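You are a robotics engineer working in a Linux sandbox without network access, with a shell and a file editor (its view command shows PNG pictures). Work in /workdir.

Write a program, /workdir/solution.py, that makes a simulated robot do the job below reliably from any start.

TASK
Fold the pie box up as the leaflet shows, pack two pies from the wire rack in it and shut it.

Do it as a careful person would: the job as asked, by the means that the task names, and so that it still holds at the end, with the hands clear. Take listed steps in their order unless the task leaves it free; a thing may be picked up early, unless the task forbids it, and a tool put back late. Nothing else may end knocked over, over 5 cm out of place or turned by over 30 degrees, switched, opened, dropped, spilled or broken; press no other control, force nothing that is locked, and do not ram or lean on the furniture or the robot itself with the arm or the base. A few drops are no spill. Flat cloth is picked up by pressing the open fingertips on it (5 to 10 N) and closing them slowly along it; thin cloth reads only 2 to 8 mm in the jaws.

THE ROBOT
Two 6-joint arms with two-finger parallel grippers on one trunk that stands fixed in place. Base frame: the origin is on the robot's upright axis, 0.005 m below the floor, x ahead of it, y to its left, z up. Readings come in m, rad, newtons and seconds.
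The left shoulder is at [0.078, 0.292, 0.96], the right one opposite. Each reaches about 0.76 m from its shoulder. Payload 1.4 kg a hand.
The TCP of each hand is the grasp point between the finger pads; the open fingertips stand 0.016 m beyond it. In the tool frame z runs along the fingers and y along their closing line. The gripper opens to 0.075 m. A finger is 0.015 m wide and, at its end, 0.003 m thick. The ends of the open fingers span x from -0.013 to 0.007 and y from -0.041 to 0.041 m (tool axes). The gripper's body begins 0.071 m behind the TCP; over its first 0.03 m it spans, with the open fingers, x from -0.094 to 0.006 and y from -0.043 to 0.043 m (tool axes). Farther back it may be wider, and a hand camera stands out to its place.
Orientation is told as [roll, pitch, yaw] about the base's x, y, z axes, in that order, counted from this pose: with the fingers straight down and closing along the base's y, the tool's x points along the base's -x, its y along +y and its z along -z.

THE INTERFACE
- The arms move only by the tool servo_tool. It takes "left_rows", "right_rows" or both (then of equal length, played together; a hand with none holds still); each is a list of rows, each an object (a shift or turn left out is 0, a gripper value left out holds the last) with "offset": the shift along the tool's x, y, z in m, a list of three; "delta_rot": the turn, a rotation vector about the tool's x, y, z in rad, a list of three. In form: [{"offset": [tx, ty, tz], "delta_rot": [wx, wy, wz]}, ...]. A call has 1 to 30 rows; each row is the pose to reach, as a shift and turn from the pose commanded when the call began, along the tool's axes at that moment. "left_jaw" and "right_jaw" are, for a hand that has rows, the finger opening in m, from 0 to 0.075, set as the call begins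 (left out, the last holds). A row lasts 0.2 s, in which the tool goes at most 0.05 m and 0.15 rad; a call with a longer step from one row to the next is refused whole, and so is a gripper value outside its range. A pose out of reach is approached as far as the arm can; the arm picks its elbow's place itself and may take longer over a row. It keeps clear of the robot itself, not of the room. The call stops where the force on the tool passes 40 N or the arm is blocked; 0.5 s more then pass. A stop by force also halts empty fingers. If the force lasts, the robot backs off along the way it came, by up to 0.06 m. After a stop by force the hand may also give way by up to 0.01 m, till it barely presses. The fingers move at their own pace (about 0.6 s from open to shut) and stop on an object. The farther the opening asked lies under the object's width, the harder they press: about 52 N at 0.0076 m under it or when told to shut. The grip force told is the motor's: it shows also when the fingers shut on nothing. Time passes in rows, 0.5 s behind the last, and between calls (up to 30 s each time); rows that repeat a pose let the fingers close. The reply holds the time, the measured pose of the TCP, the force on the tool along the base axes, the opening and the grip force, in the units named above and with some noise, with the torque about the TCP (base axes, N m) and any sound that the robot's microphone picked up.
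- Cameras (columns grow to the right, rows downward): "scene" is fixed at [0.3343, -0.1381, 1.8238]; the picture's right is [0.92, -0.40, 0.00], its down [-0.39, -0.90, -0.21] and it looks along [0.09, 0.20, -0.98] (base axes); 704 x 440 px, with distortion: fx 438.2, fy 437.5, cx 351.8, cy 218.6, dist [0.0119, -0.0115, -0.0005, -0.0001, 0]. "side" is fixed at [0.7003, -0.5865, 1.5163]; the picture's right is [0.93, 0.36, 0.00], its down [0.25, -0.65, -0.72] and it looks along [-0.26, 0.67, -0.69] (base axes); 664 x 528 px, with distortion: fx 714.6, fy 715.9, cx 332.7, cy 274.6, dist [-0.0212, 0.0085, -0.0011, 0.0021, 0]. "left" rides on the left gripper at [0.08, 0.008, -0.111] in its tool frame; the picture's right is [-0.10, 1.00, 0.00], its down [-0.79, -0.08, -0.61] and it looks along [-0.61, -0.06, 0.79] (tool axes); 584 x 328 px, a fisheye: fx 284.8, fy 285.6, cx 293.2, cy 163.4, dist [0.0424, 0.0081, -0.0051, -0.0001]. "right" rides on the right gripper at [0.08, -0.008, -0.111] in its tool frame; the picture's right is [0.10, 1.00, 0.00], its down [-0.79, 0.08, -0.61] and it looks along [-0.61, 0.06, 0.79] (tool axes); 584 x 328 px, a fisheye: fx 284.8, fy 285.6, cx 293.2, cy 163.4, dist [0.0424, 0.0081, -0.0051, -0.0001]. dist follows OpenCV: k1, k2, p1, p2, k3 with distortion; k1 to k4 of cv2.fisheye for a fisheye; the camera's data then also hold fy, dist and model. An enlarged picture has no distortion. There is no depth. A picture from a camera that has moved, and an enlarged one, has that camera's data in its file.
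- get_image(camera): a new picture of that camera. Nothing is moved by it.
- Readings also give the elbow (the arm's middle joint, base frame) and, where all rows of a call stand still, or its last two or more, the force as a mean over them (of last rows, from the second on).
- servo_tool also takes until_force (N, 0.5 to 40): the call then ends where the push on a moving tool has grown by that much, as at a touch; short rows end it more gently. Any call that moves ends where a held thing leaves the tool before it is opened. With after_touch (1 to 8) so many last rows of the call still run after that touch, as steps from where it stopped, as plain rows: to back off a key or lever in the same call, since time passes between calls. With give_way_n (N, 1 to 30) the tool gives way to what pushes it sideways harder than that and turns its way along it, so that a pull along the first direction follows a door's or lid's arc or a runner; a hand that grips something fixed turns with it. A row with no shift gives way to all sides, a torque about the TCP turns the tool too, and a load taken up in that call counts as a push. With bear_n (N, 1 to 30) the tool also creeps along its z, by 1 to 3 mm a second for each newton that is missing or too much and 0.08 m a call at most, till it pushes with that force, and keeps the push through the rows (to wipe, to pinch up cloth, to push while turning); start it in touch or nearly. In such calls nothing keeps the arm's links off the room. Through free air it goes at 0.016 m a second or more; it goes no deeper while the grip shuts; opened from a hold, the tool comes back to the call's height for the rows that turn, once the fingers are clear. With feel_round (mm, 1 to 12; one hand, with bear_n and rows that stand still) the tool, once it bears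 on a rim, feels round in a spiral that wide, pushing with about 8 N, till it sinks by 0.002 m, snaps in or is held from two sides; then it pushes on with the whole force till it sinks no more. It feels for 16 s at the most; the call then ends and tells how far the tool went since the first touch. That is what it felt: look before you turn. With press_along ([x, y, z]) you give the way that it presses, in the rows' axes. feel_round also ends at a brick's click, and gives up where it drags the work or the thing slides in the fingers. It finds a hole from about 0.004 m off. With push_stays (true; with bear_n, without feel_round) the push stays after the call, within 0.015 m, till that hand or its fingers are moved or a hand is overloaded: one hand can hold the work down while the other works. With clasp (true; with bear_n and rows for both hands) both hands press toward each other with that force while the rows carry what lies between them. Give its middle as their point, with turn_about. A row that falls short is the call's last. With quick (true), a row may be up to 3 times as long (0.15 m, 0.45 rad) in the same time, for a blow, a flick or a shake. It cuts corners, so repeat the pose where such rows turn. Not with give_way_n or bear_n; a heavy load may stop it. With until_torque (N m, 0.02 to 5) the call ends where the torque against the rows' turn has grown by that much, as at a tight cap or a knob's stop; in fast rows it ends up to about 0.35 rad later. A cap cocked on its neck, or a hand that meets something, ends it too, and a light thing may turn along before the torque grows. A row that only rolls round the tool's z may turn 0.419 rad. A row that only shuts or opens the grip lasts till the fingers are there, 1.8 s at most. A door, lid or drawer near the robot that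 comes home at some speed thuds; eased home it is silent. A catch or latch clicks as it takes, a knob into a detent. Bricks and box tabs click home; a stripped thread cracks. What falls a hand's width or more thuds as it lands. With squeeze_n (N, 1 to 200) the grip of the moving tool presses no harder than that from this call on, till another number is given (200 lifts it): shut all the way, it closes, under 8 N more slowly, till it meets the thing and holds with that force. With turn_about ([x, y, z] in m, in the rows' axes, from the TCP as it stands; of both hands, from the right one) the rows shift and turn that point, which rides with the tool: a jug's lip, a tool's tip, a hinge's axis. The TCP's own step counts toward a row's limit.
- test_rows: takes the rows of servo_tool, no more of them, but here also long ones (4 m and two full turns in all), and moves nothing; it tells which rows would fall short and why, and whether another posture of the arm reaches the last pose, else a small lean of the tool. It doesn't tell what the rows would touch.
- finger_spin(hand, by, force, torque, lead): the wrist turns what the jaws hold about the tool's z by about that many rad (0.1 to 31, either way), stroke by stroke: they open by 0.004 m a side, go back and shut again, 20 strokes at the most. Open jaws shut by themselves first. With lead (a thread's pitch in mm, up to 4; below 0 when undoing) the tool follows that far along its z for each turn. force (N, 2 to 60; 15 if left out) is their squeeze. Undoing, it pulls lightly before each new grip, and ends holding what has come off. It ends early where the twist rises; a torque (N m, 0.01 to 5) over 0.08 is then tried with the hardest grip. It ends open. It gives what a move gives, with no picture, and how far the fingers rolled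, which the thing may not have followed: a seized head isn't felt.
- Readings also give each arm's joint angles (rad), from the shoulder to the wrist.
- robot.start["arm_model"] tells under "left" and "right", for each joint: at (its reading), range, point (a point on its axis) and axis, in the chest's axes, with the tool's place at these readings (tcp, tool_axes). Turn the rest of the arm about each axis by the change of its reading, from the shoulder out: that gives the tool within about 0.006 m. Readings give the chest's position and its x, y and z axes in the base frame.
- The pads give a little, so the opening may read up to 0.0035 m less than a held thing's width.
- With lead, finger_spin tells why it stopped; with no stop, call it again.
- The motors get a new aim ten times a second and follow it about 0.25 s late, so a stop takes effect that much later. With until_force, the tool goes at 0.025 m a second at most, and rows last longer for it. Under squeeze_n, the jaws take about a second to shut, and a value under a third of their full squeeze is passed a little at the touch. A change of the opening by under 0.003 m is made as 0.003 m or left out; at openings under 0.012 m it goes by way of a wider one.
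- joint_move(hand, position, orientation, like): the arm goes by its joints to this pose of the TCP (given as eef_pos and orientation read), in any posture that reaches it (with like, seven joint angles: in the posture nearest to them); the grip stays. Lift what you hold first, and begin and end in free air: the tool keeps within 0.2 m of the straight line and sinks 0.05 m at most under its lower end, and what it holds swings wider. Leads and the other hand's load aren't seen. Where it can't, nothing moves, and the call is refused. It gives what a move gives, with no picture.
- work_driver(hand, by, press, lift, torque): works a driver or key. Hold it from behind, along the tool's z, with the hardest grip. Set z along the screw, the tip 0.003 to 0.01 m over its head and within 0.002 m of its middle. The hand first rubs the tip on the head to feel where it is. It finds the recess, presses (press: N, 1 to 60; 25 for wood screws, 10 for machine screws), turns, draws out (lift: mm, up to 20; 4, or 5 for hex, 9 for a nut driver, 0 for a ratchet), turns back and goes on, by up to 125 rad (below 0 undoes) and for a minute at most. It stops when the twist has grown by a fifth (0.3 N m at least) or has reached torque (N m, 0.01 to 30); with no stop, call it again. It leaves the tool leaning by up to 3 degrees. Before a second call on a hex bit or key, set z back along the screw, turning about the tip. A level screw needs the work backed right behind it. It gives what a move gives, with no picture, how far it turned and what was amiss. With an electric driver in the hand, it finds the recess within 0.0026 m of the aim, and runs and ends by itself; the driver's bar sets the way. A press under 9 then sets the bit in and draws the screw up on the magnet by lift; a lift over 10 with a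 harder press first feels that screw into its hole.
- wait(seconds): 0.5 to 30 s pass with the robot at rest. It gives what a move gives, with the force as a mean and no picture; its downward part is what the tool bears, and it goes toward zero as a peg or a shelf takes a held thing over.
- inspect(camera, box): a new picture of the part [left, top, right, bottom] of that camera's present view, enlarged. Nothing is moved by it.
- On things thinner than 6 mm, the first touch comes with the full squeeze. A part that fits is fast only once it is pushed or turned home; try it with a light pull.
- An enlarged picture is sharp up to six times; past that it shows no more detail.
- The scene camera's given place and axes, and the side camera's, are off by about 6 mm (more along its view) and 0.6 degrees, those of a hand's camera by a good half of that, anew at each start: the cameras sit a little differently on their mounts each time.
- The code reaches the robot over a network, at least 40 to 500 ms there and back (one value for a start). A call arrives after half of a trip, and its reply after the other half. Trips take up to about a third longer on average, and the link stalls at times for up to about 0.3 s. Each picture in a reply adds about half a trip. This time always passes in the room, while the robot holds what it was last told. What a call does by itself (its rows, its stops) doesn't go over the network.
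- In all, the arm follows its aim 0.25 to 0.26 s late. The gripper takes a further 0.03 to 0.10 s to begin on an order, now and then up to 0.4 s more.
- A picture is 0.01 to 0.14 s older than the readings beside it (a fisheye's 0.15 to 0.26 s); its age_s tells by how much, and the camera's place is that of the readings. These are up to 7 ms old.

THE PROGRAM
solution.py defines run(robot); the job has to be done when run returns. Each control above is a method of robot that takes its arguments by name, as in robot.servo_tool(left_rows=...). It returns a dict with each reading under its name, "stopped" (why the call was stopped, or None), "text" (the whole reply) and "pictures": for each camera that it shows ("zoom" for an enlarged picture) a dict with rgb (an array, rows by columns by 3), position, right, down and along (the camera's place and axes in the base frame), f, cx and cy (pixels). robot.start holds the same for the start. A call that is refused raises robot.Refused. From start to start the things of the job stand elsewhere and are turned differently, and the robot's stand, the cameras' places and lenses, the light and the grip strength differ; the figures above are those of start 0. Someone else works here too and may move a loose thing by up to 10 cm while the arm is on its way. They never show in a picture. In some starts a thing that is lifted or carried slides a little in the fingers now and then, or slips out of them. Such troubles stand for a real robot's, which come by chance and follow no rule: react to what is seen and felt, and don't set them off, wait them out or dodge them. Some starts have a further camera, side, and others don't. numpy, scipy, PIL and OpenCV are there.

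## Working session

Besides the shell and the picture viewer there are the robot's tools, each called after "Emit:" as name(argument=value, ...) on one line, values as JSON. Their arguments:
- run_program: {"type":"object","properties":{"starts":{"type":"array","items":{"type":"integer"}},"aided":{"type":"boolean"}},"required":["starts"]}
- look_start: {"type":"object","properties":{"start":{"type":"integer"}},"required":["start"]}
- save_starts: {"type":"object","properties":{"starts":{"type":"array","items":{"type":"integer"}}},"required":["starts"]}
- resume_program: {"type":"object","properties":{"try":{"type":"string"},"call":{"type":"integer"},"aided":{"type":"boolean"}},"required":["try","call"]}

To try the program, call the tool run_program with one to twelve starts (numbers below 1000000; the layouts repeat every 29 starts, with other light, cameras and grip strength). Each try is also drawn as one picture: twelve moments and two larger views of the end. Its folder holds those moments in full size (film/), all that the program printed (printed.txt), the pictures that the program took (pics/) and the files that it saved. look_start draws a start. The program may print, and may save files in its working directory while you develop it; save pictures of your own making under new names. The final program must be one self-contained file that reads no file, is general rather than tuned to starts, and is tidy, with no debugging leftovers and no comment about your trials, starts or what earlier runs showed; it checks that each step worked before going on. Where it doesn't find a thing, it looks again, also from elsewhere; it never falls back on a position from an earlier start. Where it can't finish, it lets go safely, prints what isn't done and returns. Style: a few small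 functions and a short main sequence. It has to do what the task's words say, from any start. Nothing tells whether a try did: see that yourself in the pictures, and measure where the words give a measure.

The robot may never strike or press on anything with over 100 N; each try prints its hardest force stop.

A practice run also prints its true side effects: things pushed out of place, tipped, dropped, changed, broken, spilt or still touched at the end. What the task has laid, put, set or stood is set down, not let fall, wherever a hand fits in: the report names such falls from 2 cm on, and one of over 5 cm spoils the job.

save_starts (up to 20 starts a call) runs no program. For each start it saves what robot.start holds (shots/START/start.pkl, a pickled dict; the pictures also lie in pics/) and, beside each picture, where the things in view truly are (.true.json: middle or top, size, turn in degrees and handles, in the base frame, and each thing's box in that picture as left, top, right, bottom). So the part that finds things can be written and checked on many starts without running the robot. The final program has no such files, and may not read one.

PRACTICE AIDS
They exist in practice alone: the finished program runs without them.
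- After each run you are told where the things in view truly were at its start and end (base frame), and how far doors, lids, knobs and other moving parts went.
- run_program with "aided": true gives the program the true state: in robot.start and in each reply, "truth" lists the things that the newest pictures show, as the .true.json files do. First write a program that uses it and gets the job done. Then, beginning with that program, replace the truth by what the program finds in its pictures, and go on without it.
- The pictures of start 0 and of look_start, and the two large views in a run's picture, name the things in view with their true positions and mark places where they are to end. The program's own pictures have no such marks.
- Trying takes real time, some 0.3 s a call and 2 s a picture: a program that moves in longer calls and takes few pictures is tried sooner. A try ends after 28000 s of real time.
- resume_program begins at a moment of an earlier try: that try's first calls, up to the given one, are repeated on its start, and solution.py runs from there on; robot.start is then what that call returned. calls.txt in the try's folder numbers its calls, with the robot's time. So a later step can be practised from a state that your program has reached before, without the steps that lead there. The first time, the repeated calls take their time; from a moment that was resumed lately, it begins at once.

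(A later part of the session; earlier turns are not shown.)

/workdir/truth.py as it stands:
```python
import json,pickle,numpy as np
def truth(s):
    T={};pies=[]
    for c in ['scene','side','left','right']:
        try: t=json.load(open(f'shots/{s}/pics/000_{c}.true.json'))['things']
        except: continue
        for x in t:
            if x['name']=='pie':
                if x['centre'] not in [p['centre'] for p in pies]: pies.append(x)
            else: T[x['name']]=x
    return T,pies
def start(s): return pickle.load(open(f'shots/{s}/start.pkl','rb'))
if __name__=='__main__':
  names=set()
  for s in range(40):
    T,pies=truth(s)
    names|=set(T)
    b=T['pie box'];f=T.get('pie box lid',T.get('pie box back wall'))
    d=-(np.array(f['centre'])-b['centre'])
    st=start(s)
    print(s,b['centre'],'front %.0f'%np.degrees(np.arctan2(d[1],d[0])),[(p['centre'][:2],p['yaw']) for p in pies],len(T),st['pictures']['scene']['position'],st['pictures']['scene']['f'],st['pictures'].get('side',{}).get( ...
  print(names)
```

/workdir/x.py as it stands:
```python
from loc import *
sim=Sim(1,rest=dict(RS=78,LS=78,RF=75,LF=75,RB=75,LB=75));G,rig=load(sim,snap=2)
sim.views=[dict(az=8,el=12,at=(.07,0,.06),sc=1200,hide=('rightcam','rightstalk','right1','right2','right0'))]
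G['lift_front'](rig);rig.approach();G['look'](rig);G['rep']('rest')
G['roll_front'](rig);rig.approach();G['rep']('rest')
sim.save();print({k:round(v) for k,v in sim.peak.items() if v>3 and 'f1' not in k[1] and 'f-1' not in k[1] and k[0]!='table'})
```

```bash
cd /workdir && ls && wc -l s/*.py src/*.py sim.py loc.py x.py
```

```text
CAL.pkl
build.py
cal1.pkl
cal1.py
cal2.py
cal3.py
cal4.py
last.sh
lay.py
loc.py
mont.py
old
pics
rect.py
runs
s
shots
sim.py
solution.py
src
start0
truth.py
v
x.py
   90 s/a_geo.py
  150 s/b_arm.py
   32 s/c_cam.py
   77 s/d_box.py
  149 s/e_rig.py
  121 s/g_fold.py
   79 src/a_geo.py
  133 src/b_arm.py
   35 src/base0.py
   32 src/c_cam.py
   70 src/d_rig.py
   58 src/dev.py
  115 src/e_ops.py
   31 src/f_front.py
   24 src/kin0.py
   17 src/t.py
   58 src/vis0.py
  131 sim.py
   25 loc.py
    6 x.py
 1433 total
```

```bash
cd /workdir && cat s/a_geo.py s/b_arm.py s/c_cam.py s/d_box.py
```

```text
from collections import namedtuple
from itertools import product

import cv2
import numpy as np
from numpy.linalg import inv, norm
from scipy.spatial.distance import cdist
from scipy.spatial.transform import Rotation

HANDS = ("left", "right")
DOWN = np.diag([-1.0, 1.0, -1.0])


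class Trouble(Exception):
    """A step could not be done."""


# ---------------------------------------------------------------- poses

def pose(rot=np.eye(3), at=(0, 0, 0)):
    rot, at = np.asarray(rot), np.asarray(at)
    out = np.zeros(np.broadcast_shapes(rot.shape[:-2], at.shape[:-1]) + (4, 4))
    out[..., :3, :3], out[..., :3, 3], out[..., 3, 3] = rot, at, 1
    return out


def turn(vector):
    """Rotation matrices of rotation vectors."""
    vector = np.asarray(vector, float)
    angle = norm(vector, axis=-1)[..., None, None] + 1e-12
    x, y, z = np.moveaxis(vector, -1, 0)
    skew = np.stack([0 * x, -z, y, z, 0 * x, -x, -y, x, 0 * x], -1).reshape(x.shape + (3, 3)) / angle
    return np.eye(3) + np.sin(angle) * skew + (1 - np.cos(angle)) * skew @ skew


def rx(deg):
    return turn(np.multiply.outer(np.radians(deg), [1, 0, 0]))


def ry(deg):
    return turn(np.multiply.outer(np.radians(deg), [0, 1, 0]))


def rz(deg):
    return turn(np.multiply.outer(np.radians(deg), [0, 0, 1]))


def rotvec(rot):
    return Rotation.from_matrix(rot).as_rotvec()


def place(frame, points):
    """Points given in a frame, seen from its parent."""
    points = np.asarray(points, float)
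    if points.ndim == 1:
        return frame[..., :3, :3] @ points + frame[..., :3, 3]
    return points @ np.swapaxes(frame[..., :3, :3], -1, -2) + frame[..., None, :3, 3]


def nudge(twist):
    return pose(turn(twist[3:]), twist[:3])


def unit(vector):
    return vector / (norm(vector, axis=-1, keepdims=True) + 1e-12)


def heading(vector):
    return np.degrees(np.arctan2(vector[1], vector[0]))


def cos(deg):
    return np.cos(np.radians(deg))


def sin(deg):
    return np.sin(np.radians(deg))


def through(poses, step, swing):
    """Straight moves through the poses, cut into short steps."""
    out = [poses[0]]
    for a, b in zip(poses, poses[1:]):
        shift, spin = b[:3, 3] - a[:3, 3], rotvec(a[:3, :3].T @ b[:3, :3])
        count = int(max(norm(shift) / step, norm(spin) / swing) + 0.999) or 1
        part = np.arange(1, count + 1)[:, None] / count
        out.extend(pose(a[:3, :3] @ turn(part * spin), a[:3, 3] + part * shift))
    return np.array(out)


# ---------------------------------------------------------------- arms

JOINTS = [0, 1, 3, 4, 5, 6]
SQUARE = np.radians([0, 0, 90, 90, 90, 0])
LAG_UP = np.array([4.0, 11.0, 6.0, 7.0, 9.5, 6.5]) * 1e-3      # how far friction holds a joint back, rad
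LAG_DOWN = -np.array([4.0, 18.0, 7.0, 8.5, 9.5, 6.0]) * 1e-3
STIFFNESS = np.array([80.0, 80, 80, 10, 10, 10])              # of the joints, N m per rad
PLAY = np.array([3.0, 1.0, 0.0, 0.0, 1.2, 1.0]) * 1e-3         # gear play behind the encoders, rad
LINK_MASS = np.array([1.47, 0.98, 0.47, 0.4, 0.6])
# Unknowns of an arm: its mount (6), joint zeros (6), sag per N m (6), link shifts (15), camera mount (6).
ERROR_MEAN = np.r_[np.zeros(12), 0, 0.8, 0.3, 7, 3, 0, np.zeros(21)] * 1e-3
ERROR_SPREAD = np.r_[[6000] * 3, [10] * 3, 1, 1, 1, 45, 35, 35, 0.01, 0.3, 0.3, 4, 4, 0.01,
                     [900] * 15, [3500] * 3, [4.5] * 3] * 1e-3
# Balls that fill a hand: centre in the tool's frame, radius, and how the ball moves with the opening.
HAND_BALLS = np.array(
    [(x, side * r * 0.6, z, r, side / 2) for side in (-1, 1)
     for z, r, row in [(-15, 7, (0, -24)), (-35, 10, (-3, -22, -41)), (-55, 13, (-5, -32, -60))] for x in row]
    + [(x, y, -88, 20, 0) for x in (-10, -44, -78) for y in (-26, 26)]
    + [(-44, 0, -120, 42, 0), (-44, 0, -166, 42, 0), (86, 0, -119, 30, 0), (35, 0, -122, 18, 0)])


class Arm:
    """Kinematics of one arm: as its motors tell it, and as the cameras show it to be."""

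    def __init__(self, hand, start):
        model, chest = start["arm_model"][hand], np.array(start["chest position"])
        self.hand = hand
        self.zero = np.array(model["at"])[JOINTS]
        self.limits = np.array(model["range"])[JOINTS].T
        self.points = (np.array(model["point"])[JOINTS] + chest) * 1000
        self.axes = unit(np.array(model["axis"])[JOINTS])
        self.tool = pose(turn(rotvec(np.array(model["tool_axes"]).T)), (model["tcp"] + chest) * 1000)
        self.lens = inv(self.tool) @ camera_pose(start["pictures"][hand])
        self.error = ERROR_MEAN.copy()
        self.joints = self.zero.copy()      # as read
        self.goal = self.zero.copy()        # as wanted
        self.order = self.zero.copy()       # as told to the motors
        self.load = np.zeros(6)             # part of the order that makes the tool push
        self.slack = np.zeros(6)            # side of the gear play, -1 to 1
        self.jaw = start[hand + "_grip_width"] * 1000
        tool, pts, axes = self.chain(SQUARE)
        wrist = np.r_[pts[5, :2], pts[4, 2]]
        self.wrist = place(inv(tool), wrist)
        self.foot = np.r_[pts[0, :2], pts[1, 2]]
        self.lengths = norm(np.diff([self.foot, *pts[1:4], wrist], axis=0), axis=1)
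        self.crook = np.arcsin(unit(pts[3] - pts[2])[2])
        self.signs = np.sign([axes[0, 2], axes[4, 0], axes[5, 2]])
        aside = pose(rz(35 if hand == "left" else -20), self.foot)
        self.rest = self.inverse(aside @ pose(DOWN, [260, 0, 10]))

    def chain(self, joints, error=None):
        """Tool pose, joint points and joint axes."""
        frame = pose()
        if error is not None:
            frame = pose(at=self.foot) @ nudge(error[:6]) @ pose(at=-self.foot)
        spins = turn(self.axes * (joints - self.zero)[..., None])
        points, axes = [], []
        for i in range(6):
            if error is not None and i:
                frame = frame @ pose(at=error[15 + 3 * i:18 + 3 * i])
            spin = spins[..., i, :, :]
            frame = frame @ pose(spin, self.points[i] - spin @ self.points[i])
            points.append(place(frame, self.points[i]))
            axes.append(frame[..., :3, :3] @ self.axes[i])
        return frame @ self.tool, np.stack(points, -2), np.stack(axes, -2)

    def weight(self, joints):
        """Torque of the arm's own weight about each joint."""
        tool, points, axes = self.chain(joints)
        ends = np.concatenate([points, tool[..., None, :3, 3]], -2)
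        middles = (ends[..., 1:-1, :] + ends[..., 2:, :]) / 2
        carried = np.triu(np.ones((6, 5)), -1) * LINK_MASS
        moments = carried @ middles - carried.sum(1)[:, None] * points
        return (np.cross(moments, [0, 0, -9.81e-3]) * axes).sum(-1)

    def strain(self, joints, force, point):
        """How far the motors must be led for this point of the tool to push with this force."""
        tool, points, axes = self.chain(joints)
        levers = place(tool, point)[..., None, :] - points
        return (axes * np.cross(levers, force)).sum(-1) / 1000 / STIFFNESS

    def true(self, joints, slack=0.0, error=None):
        error = self.error if error is None else error
        return self.chain(joints + error[6:12] + error[12:18] * self.weight(joints) - PLAY * slack, error)[0]

    def now(self):
        return self.true(self.joints, self.slack)

    def inverse(self, tool):
        """Joint angles that the motors would tell for these tool poses."""
        side, upper, fore, drop = self.lengths
        wrist = place(tool, self.wrist) - self.foot
        yaw = np.arctan2(wrist[..., 1], wrist[..., 0])
        rot = rz(-np.degrees(yaw)) @ tool[..., :3, :3] @ DOWN
        pitch = np.arctan2(rot[..., 0, 2], rot[..., 2, 2])
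        roll = -np.arcsin(np.clip(rot[..., 1, 2], -1, 1))
        spin = np.arctan2(rot[..., 1, 0], rot[..., 1, 1])
        out = norm(wrist[..., :2], axis=-1) - side + drop * np.sin(pitch)
        up = wrist[..., 2] + drop * np.cos(pitch)
        stretch = (out ** 2 + up ** 2 - upper ** 2 - fore ** 2) / (2 * upper * fore)
        bend = np.arccos(np.clip(stretch, -1, 1)) - np.maximum(stretch - 1, 0)
        lean = np.arctan2(out, up) - np.arctan2(fore * np.sin(bend), upper + fore * np.cos(bend))
        elbow = bend + self.crook
        return np.stack([self.signs[0] * yaw, lean, elbow, pitch + np.pi - lean - elbow,
                         np.pi / 2 + self.signs[1] * roll, self.signs[2] * spin], -1)

    def solve(self, tool):
        """Joint readings at which the tool truly has these poses."""
        ideal = self.inverse(tool)
        joints = ideal - self.error[6:12]
        for _ in range(3):
            joints[..., 2] = np.maximum(joints[..., 2], self.crook + 0.15)
            zeroed = self.chain(joints + self.error[6:12])[0]
            joints = self.inverse(tool @ inv(self.true(joints)) @ zeroed) - self.error[6:12]
        return joints

    def leeway(self, joints):
        """Least distance of the joints from their ends and from a straight elbow, rad."""
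        ends = np.minimum(joints - self.limits[0], self.limits[1] - joints).min(-1)
        return np.minimum(ends, (joints[..., 2] - self.crook - 0.2) / 2)

    def balls(self, joints, width):
        """Centres and radii of balls that fill the hand and the arm."""
        tool, points, _ = self.chain(joints + self.error[6:12], self.error)
        spread = np.multiply.outer(width, np.outer(HAND_BALLS[:, 4], [0, 1, 0]))
        limbs = [points[..., i, :] * (1 - part) + points[..., i + 1, :] * part
                 for i, part in [(1, 0.5), (2, 0), (2, 0.3), (2, 0.55), (2, 0.8), (3, 0), (4, 0)]]
        centres = np.concatenate([place(tool, HAND_BALLS[:, :3] + spread), np.stack(limbs, -2)], -2)
        return centres, np.r_[HAND_BALLS[:, 3], [42] * len(limbs)]

    def orders(self, track, load, count):
        """What to tell the motors in so many rows: each joint is led by as much as friction and load hold it back."""
        part = np.linspace(0, 1, count + 1)[1:]
        track = np.stack([np.interp(part * len(track), range(len(track) + 1), one)
                          for one in np.vstack([self.goal, track]).T], -1)
        lead = np.clip(self.order - self.load - self.goal, LAG_DOWN, LAG_UP)
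        last, leads = self.goal if self.load.any() else self.joints, []
        for joints in track:
            moved = np.abs(joints - last) > 0.0015
            lead = np.where(moved, np.where(joints > last, LAG_UP, LAG_DOWN), lead)
            last = np.where(moved, joints, last)
            leads.append(lead)
        return track + leads + self.load + part[:, None] * (load - self.load)

    def fits_rows(self, orders):
        tools = self.chain(np.vstack([self.order, orders]))[0]
        steps = inv(tools[:-1]) @ tools[1:]
        return norm(steps[:, :3, 3], axis=1).max() < 48 and norm(rotvec(steps[:, :3, :3]), axis=1).max() < 0.147


# ---------------------------------------------------------------- cameras

def camera_pose(picture):
    axes = np.array([picture["right"], picture["down"], picture["along"]]).T
    return pose(turn(rotvec(axes)), np.array(picture["position"]) * 1000)


def pixels(picture, points):
    """Where points given in the camera's frame show in its picture."""
    x, y, z = np.moveaxis(points, -1, 0)
    k = picture.get("dist")
    if picture.get("model") == "fisheye":
        radius = np.hypot(x, y) + 1e-9
        angle = np.arctan2(radius, z)
        scale = angle * np.polyval([*k[::-1], 1], np.minimum(angle, 1.4) ** 2) / radius
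        x, y = x * scale, y * scale
    else:
        x, y = x / np.maximum(z, 1), y / np.maximum(z, 1)
        if k is not None:
            r = np.minimum(x * x + y * y, 1.5)
            scale = np.polyval([k[4], k[1], k[0], 1], r)
            x, y = (x * scale + 2 * k[2] * x * y + k[3] * (r + 2 * x * x),
                    y * scale + 2 * k[3] * x * y + k[2] * (r + 2 * y * y))
    return np.stack([picture["cx"] + picture["f"] * x, picture["cy"] + picture.get("fy", picture["f"]) * y], -1)


def sample(image, spots):
    spots = np.clip(spots, -9999, 9999).astype(np.float32)
    return cv2.remap(image, spots[..., 0], spots[..., 1], cv2.INTER_LINEAR,
                     borderMode=cv2.BORDER_CONSTANT, borderValue=(np.nan,) * 3)


# ---------------------------------------------------------------- the box

# The blank in its own frame: x toward the front wall, z up from the middle of the card's thickness.
Panel = namedtuple("Panel", "parent hinge outward outline")
CARD = 1.6      # half of the card's thickness


def blank():
    def band(start, end, width, end_width=None):
        return [(start, -width), (end, -(end_width or width)), (end, end_width or width), (start, width)]
    side = [(-66, 81.5), (66, 81.5), (66, 132.3), (-66, 132.3)]
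    ear = [(65.7, 84.5), (124.5, 84.5), (124.5, 120.5), (104.7, 130.3), (65.7, 130.3)]
    wing = [(-240.8, 77), (-225.3, 119.8), (-173.8, 119.8), (-145, 102), (-135.9, 94.5), (-129, 85), (-127.2, 77)]
    panels = {"base": Panel(None, (0, 0), 0, band(-69, 69, 81.5)),
              "front wall": Panel("base", (69, 0), 0, band(69, 120, 82.7)),
              "wall top": Panel("front wall", (120, 0), 0, band(120, 126.5, 79)),
              "inner wall": Panel("wall top", (126.5, 0), 0, band(126.5, 173.8, 79, 76)),
              "back wall": Panel("base", (-69, 0), 180, band(-69, -120.2, 81.5)),
              "lid": Panel("back wall", (-120.2, 0), 180, band(-120.2, -248, 77)),
              "flap": Panel("lid", (-248, 0), 180, band(-248, -291, 72.3, 60.4))}
    for name, y in (("left", -1), ("right", 1)):
        panels[name + " side"] = Panel("base", (0, 81.5 * y), 90 * y, np.multiply(side, [1, y]))
        panels[name + " wing"] = Panel("lid", (-199, 77 * y), 90 * y, np.multiply(wing, [1, y]))
        for end, x in (("front", 1), ("back", -1)):
            panels[f"{name} {end} ear"] = Panel(name + " side", (65.7 * x, 107 * y), 90 - 90 * x, np.multiply(ear, [x, y]))
    return panels


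PANELS = blank()


def solid(frame, corners):
    """The upright block round points of a frame: the way into its own frame, and its half sizes."""
    low, high = np.min(corners, 0), np.max(corners, 0)
    return inv(frame @ pose(at=(low + high) / 2)), (high - low) / 2


def clearance(centres, radii, solids):
    """Least gap between a set of balls and the blocks."""
    gaps = []
    for inward, half in solids:
        beyond = np.abs(place(inward, centres)) - half
        gaps.append((norm(np.maximum(beyond, 0), axis=-1) + np.minimum(beyond.max(-1), 0) - radii).min(-1))
    return np.min(gaps, 0)


class Box:
    """Where the box lies and how far each of its creases is folded."""

    def __init__(self, frame):
        self.frame = frame
        self.angles = dict.fromkeys(PANELS, 0.0)

    def hinge(self, name):
        """A frame on the panel's crease: x along the unfolded panel, z toward the side it folds to."""
        panel = PANELS[name]
        return self.panel(panel.parent) @ pose(rz(panel.outward), [*panel.hinge, 0])

    def panel(self, name):
        """Takes the panel's points from the flat blank to where they are."""
        if name == "base":
            return self.frame
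        panel = PANELS[name]
        return self.hinge(name) @ pose(ry(-self.angles[name])) @ inv(pose(rz(panel.outward), [*panel.hinge, 0]))

    def length(self, name):
        panel = PANELS[name]
        return (np.subtract(panel.outline, panel.hinge) @ [cos(panel.outward), sin(panel.outward)]).max()

    def corners(self, name, z=CARD):
        return place(self.panel(name), [(x, y, z) for x, y in PANELS[name].outline])

    def solids(self, but=()):
        return [solid(self.panel(name), [(x, y, z) for x, y in panel.outline for z in (-CARD, CARD)])
                for name, panel in PANELS.items() if name not in but]
```

```bash
cd /workdir && cat s/e_rig.py s/g_fold.py
```

```text
# ---------------------------------------------------------------- moving

Aim = namedtuple("Aim", "tool point width")     # pose of a hand, its point that touches, its opening
Plan = namedtuple("Plan", "cost hand way centres radii")
TIP = 14.5
TRUNK = solid(pose(), [(-100, -420, 0), (160, 420, 900)])


def fingers(frame, at, roll, width, pitch, flip, tip=0):
    """A hand that points down a frame's z and closes along its x, then rolls about y and leans toward its camera.

    The finger on the low side of x (tip -1), that on the high side (1) or their middle (0) ends at the given point.
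    """
    point = np.array([np.clip(pitch, -5.5, 6.5) * abs(tip), tip * flip * width / 2, TIP])
    return Aim(frame @ pose(ry(-roll) @ rz(-90 * flip) @ DOWN @ ry(-pitch), at) @ pose(at=-point), point, width)


def raised(aim, height):
    return aim._replace(tool=pose(at=[0, 0, height]) @ aim.tool)


class Rig:
    """The robot with its two arms, and what it knows of the table."""

    def __init__(self, robot):
        self.robot = robot
        self.arms = {hand: Arm(hand, robot.start) for hand in HANDS}
        self.reply = robot.start
        self.box = None
        self.obstacles = []

    def read(self, reply):
        self.reply = reply
        for hand, arm in self.arms.items():
            joints = np.array(reply[hand + "_joint angles"])[JOINTS]
            arm.slack = np.clip(arm.slack + (joints - arm.joints) / 0.004, -1, 1)
            arm.joints, arm.jaw = joints, reply[hand + "_grip_width"] * 1000
        note(self, reply)
        return reply

    def play(self, tracks, loads={}, **options):
        """Run joint tracks together, in at least a row for each entry, while the loads change evenly."""
        count = max(map(len, tracks.values()))
        while True:
            orders = {hand: self.arms[hand].orders(track, loads.get(hand, 0), count) for hand, track in tracks.items()}
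            if all(self.arms[hand].fits_rows(orders[hand]) for hand in tracks):
                break
            count += 1 + count // 5
        for first in range(0, count, 30):
            for hand, track in tracks.items():
                arm, part = self.arms[hand], orders[hand][first:first + 30]
                options[hand + "_rows"] = [
                    {"offset": (step[:3, 3] / 1000).tolist(), "delta_rot": rotvec(step[:3, :3]).tolist()}
                    for step in inv(arm.chain(arm.order)[0]) @ arm.chain(part)[0]]
                arm.order, arm.goal, arm.load = part[-1], track[-1], loads.get(hand, np.zeros(6))
            reply = self.read(self.robot.servo_tool(**options))
            if reply["stopped"] or "out of reach" in reply["text"]:
                for arm in self.arms.values():
                    arm.order, arm.goal, arm.load = arm.joints, arm.joints, np.zeros(6)
                raise Trouble(reply["stopped"] or "a move fell short")

    def track(self, hand, aims, step, swing):
        arm = self.arms[hand]
        track = arm.solve(through([arm.true(arm.goal)] + [aim.tool for aim in aims], step, swing)[1:])
        if arm.leeway(track).min() < 0:
            raise Trouble("out of reach")
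        return track

    def move(self, hand, *aims, push=(0, 0, 0), jaw=None, squeeze=200, step=20, swing=0.12):
        """Go straight through the aims, pushing at the last with a force given in the box's axes."""
        track = self.track(hand, aims, step, swing)
        load = self.arms[hand].strain(track[-1], self.box.frame[:3, :3] @ push, aims[-1].point)
        options = {} if jaw is None else {hand + "_jaw": min(jaw, 75) / 1000, "squeeze_n": squeeze}
        self.play({hand: track}, {hand: load}, **options)

    def force(self, **aims):
        """A short step against springy card: the motors are led by as much as the card has bent the arms so far."""
        arms = {hand: self.arms[hand] for hand in aims}
        self.play({hand: self.track(hand, [aims[hand]], 8, 0.07) for hand in aims},
                  {hand: np.clip(arm.load + arm.goal - arm.joints, -0.4, 0.4) for hand, arm in arms.items()},
                  squeeze_n=200, **{hand + "_jaw": aims[hand].width / 1000
                                    for hand, arm in arms.items() if abs(aims[hand].width - arm.jaw) > 3})

    def grip(self, hand, jaw, squeeze=200):
        arm = self.arms[hand]
        self.play({hand: arm.goal[None]}, {hand: arm.load}, squeeze_n=squeeze, **{hand + "_jaw": jaw / 1000})
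        return arm.jaw

    def wait(self, seconds):
        self.read(self.robot.wait(seconds=seconds))

    def press(self, hand, aim, push, **options):
        """Set the fingertip down gently, then bear on it."""
        self.move(hand, raised(aim, 10), **options)
        self.move(hand, aim, step=3)
        self.move(hand, aim, aim, aim, push=push)

    def aloft(self, hand, joints):
        """The way straight up until the hand is over everything."""
        arm = self.arms[hand]
        tool, (centres, radii) = arm.true(joints), arm.balls(joints, 75)
        top = max(self.box.frame[2, 3] + 50, *(self.box.corners(name)[:, 2].max() for name in PANELS))
        rise = max(top + 45 - (centres[:, 2] - radii).min(), 1)
        track = arm.solve(through([tool, pose(at=[0, 0, rise]) @ tool], 20, 1))
        return track[:max(1, np.argmin(np.r_[arm.leeway(track), 0] > 0.03))]

    def travel(self, goals, **jaws):
        """Take the hands up, across and down to these joint angles."""
        ups = {hand: self.aloft(hand, self.arms[hand].goal) for hand in goals}
        downs = {hand: self.aloft(hand, goals[hand])[::-1] for hand in goals}
        self.play(ups)
        count = max(int(np.abs(ups[hand][-1] - downs[hand][0]).sum() / 0.18) + 2 for hand in goals)
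        self.play({hand: np.vstack([np.linspace(ups[hand][-1], downs[hand][0], count), downs[hand]]) for hand in goals},
                  squeeze_n=200, **{hand + "_jaw": jaw / 1000 for hand, jaw in jaws.items()})

    def approach(self, **aims):
        """Bring the hands to these aims, and a hand without one out of the way."""
        self.travel({hand: arm.solve(aims[hand].tool) if hand in aims else arm.rest for hand, arm in self.arms.items()},
                    **{hand: aim.width for hand, aim in aims.items()})

    def plans(self, hand, aims_of, *choices, touching=(), dislike=lambda *way: 0):
        """The ways to do a move that the arm can reach, those with the most room first."""
        arm, ways = self.arms[hand], list(product(*choices))
        aims = [aims_of(*way) for way in ways]
        joints = arm.solve(np.array([[aim.tool for aim in row] for row in aims]))
        centres, radii = arm.balls(joints, np.array([[aim.width for aim in row] for row in aims]))
        table = solid(self.box.frame, [(-2000, -2000, -500), (2000, 2000, 0)])
        room = np.array([arm.leeway(joints) * 150 - 5, clearance(centres, radii, self.box.solids(touching)) * 2,
                         clearance(centres, radii, [TRUNK, table, *self.obstacles])]).min(-1)
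        cost = np.exp(-room / 8).sum(0) + [dislike(*way) for way in ways]
        return [Plan(cost[i], hand, ways[i], centres[i], radii) for i in np.argsort(cost) if room[0, i] > 0]


def best(*groups):
    """The cheapest plan, or the cheapest pair of plans that keep clear of each other."""
    def cost(plans):
        if len(plans) == 1:
            return plans[0].cost
        one, other = plans
        gaps = cdist(one.centres.reshape(-1, 3), other.centres.reshape(-1, 3))
        gap = (gaps - np.resize(one.radii, len(gaps))[:, None] - np.resize(other.radii, gaps.shape[1])).min()
        return one.cost + other.cost + np.exp((12 - gap) / 8)
    if not all(groups):
        raise Trouble("out of reach")
    chosen = min(product(*(group[:80] for group in groups)), key=cost)
    rep("plan %.2f %s" % (cost(chosen), [(p.hand[0], round(float(p.cost), 2), p.way) for p in chosen]), plain=True)
    return cost(chosen), *chosen


# ---------------------------------------------------------------- folding

FLIPS = (1, -1)
FRONT = ("front wall", "wall top", "inner wall")
LID = ("back wall", "lid", "flap", "left wing", "right wing")


def other(hand):
    return HANDS[hand == "left"]


def upright(pitch, *rest):
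    return (pitch / 60) ** 2


def holder(rig, hand, x, y, spin, roll, pitch):
    """Shut fingers that hold the blank down at a spot."""
    spot = place(rig.box.frame, [x, y, 0])
    frame = pose(rz(heading(spot - rig.arms[hand].foot) + 90 + spin), spot)
    return fingers(frame, (0, 0, 0), roll, 0, pitch, 1, -1)


def holding_plans(rig, hand, xs, touching=()):
    def aims(*way):
        aim = holder(rig, hand, *way)
        return [aim, raised(aim, 50)]
    return rig.plans(hand, aims, xs, (-35, 0, 35), (-90, -45, 0, 45, 90), (-35, -18, 0, 18, 35), (0, 15, 30),
                     touching=touching, dislike=lambda x, y, spin, roll, pitch: (y / 150) ** 2 + (roll / 120) ** 2)


def hold_down(rig, plan, start, along=0, down=20):
    """One hand holds the blank down while the other gets ready."""
    aim = holder(rig, plan.hand, *plan.way)
    rig.approach(**{plan.hand: raised(aim, 10), other(plan.hand): start})
    rig.press(plan.hand, aim, (along, 0, -down))


def fold_ear(rig, name, end=138):
    """Take an ear by its faces from above and turn it in; jaws that start askew spare the wrist some of the turn."""
    side, start = PANELS[name].parent, rig.box.angles[name]
    flat = rig.box.hinge(name)
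    rig.box.angles[side] = max(rig.box.angles[side], 84)
    hinge = rig.box.hinge(name)
    up = np.sign(hinge[2, 1])

    def aim(angle, pitch, flip, askew, width=3, frame=hinge):
        radius = 44 if flip != up else 34
        return fingers(frame, (radius * cos(angle), 0, radius * sin(angle)), max(angle, askew) - 90, width,
                       90 * up * flip + pitch, flip)

    def aims(*way):
        return [aim(start, *way, 30 + 0.8 * way[2], flat)] + [aim(a, *way) for a in np.linspace(max(start, way[2]), end, 5)]
    options = []
    for hand in HANDS:
        turning = rig.plans(hand, aims, (-20, -10, 0, 10, 20, 30), FLIPS, (0, 25, 45), touching=(name, side),
                            dislike=lambda pitch, flip, askew: upright(pitch) + askew / 150)
        if turning:
            options.append(best(turning, holding_plans(rig, other(hand), (-200, -150, -95, -30, 30, 95, 160))))
    if not options:
        raise Trouble("out of reach")
    _, work, hold = min(options, key=lambda option: option[0])
    first = max(start, work.way[2])
    hold_down(rig, hold, aims(*work.way)[0], down=16)
    rep("ready", work.hand)
    rig.move(work.hand, aim(first, *work.way), step=8, jaw=20 + work.way[2] / 4)
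    rig.grip(work.hand, 0)
    rep("shut", work.hand)
    rig.move(work.hand, *[aim(a, *work.way) for a in np.linspace(first, end, 10)], swing=0.13)
    rig.wait(3)
    rep("turned", work.hand)
    rig.move(work.hand, *[aim(a, *work.way) for a in np.linspace(end, 78, 9)], swing=0.14)
    rig.grip(work.hand, 16)


def lift_front(rig):
    """Push the front's edge toward its crease and lift it, so that a finger fits under it."""
    hinge, length, lean = rig.box.hinge("front wall"), 104.8, 18

    def aim(angle, radius, pitch, flip):
        return fingers(hinge, (radius * cos(angle), 0, radius * sin(angle) - 1), -lean, 75, pitch, flip, 1)
    _, work, hold = best(rig.plans("right", lambda *way: [aim(0, length + 10, *way), aim(45, length, *way)],
                                   (-10, 0, 10, 20, 30), FLIPS, touching=FRONT, dislike=upright),
                         holding_plans(rig, "left", (-20, 0, 20)))
    hold_down(rig, hold, raised(aim(0, length + 10, *work.way), 10), along=3)
    rig.move("right", aim(0, length + 8, *work.way), push=(0, 0, -2), step=3)
    rep("down", "right")
    rig.move("right", aim(0, length, *work.way), push=(-8, 0, -1.5), step=2)
    rep("push", "right")
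    for angle in (9, 18, 27, 36, 45):
        rig.move("right", aim(angle, length, *work.way), push=ry(-angle) @ [-7, 0, angle / 19], step=6)
        rep("lift", "right")
    rig.move("right", aim(20, length + 20, *work.way), step=10)


# The right hand's upper fingertip (x, z), its roll and its opening, from the front wall's crease.
CURL = [(125, 22, -45, 25), (106, 22, -45, 25), (79, 30, -45, 30), (68, 43, -45, 35), (56, 55, -45, 40), (43, 65, -45, 45),
        (29, 72, -45, 45), (11, 72, -45, 48), (-7, 66, -45, 48), (-23, 62, -40, 48), (-37, 58, -32, 45),
        (-41, 49, -22, 45), (-42, 40, -12, 45), (-39, 32, -5, 41), (-34, 25, 0, 36), (-27, 20, 0, 29),
        (-21, 17, 0, 23), (-14, 15, 0, 16), (-9, 14, 0, 10)]


def roll_front(rig):
    """One finger raises the front wall, the other rolls the inner wall over the ears; a pinch clicks it home."""
    hinge = rig.box.hinge("front wall")

    def aims(pitch, flip):
        return [fingers(hinge, (x, 0, z), roll, width, pitch, flip, -1) for x, z, roll, width in CURL]
    ears = ("left front ear", "right front ear")
    _, work, hold = best(rig.plans("right", lambda *way: aims(*way)[::3], (-10, 0, 10, 20, 30), FLIPS,
                                   touching=FRONT + ears, dislike=upright),
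                         holding_plans(rig, "left", (-35, -20, -5)))
    steps = aims(*work.way)
    hold_down(rig, hold, steps[0], along=5)
    for aim in steps[1:]:
        rig.force(right=aim)
        rep("curl", "right", snap=True)
    rig.grip("right", 4)
    rep("pinch", "right")
    rig.move("right", steps[-1], steps[-1], jaw=30)
```

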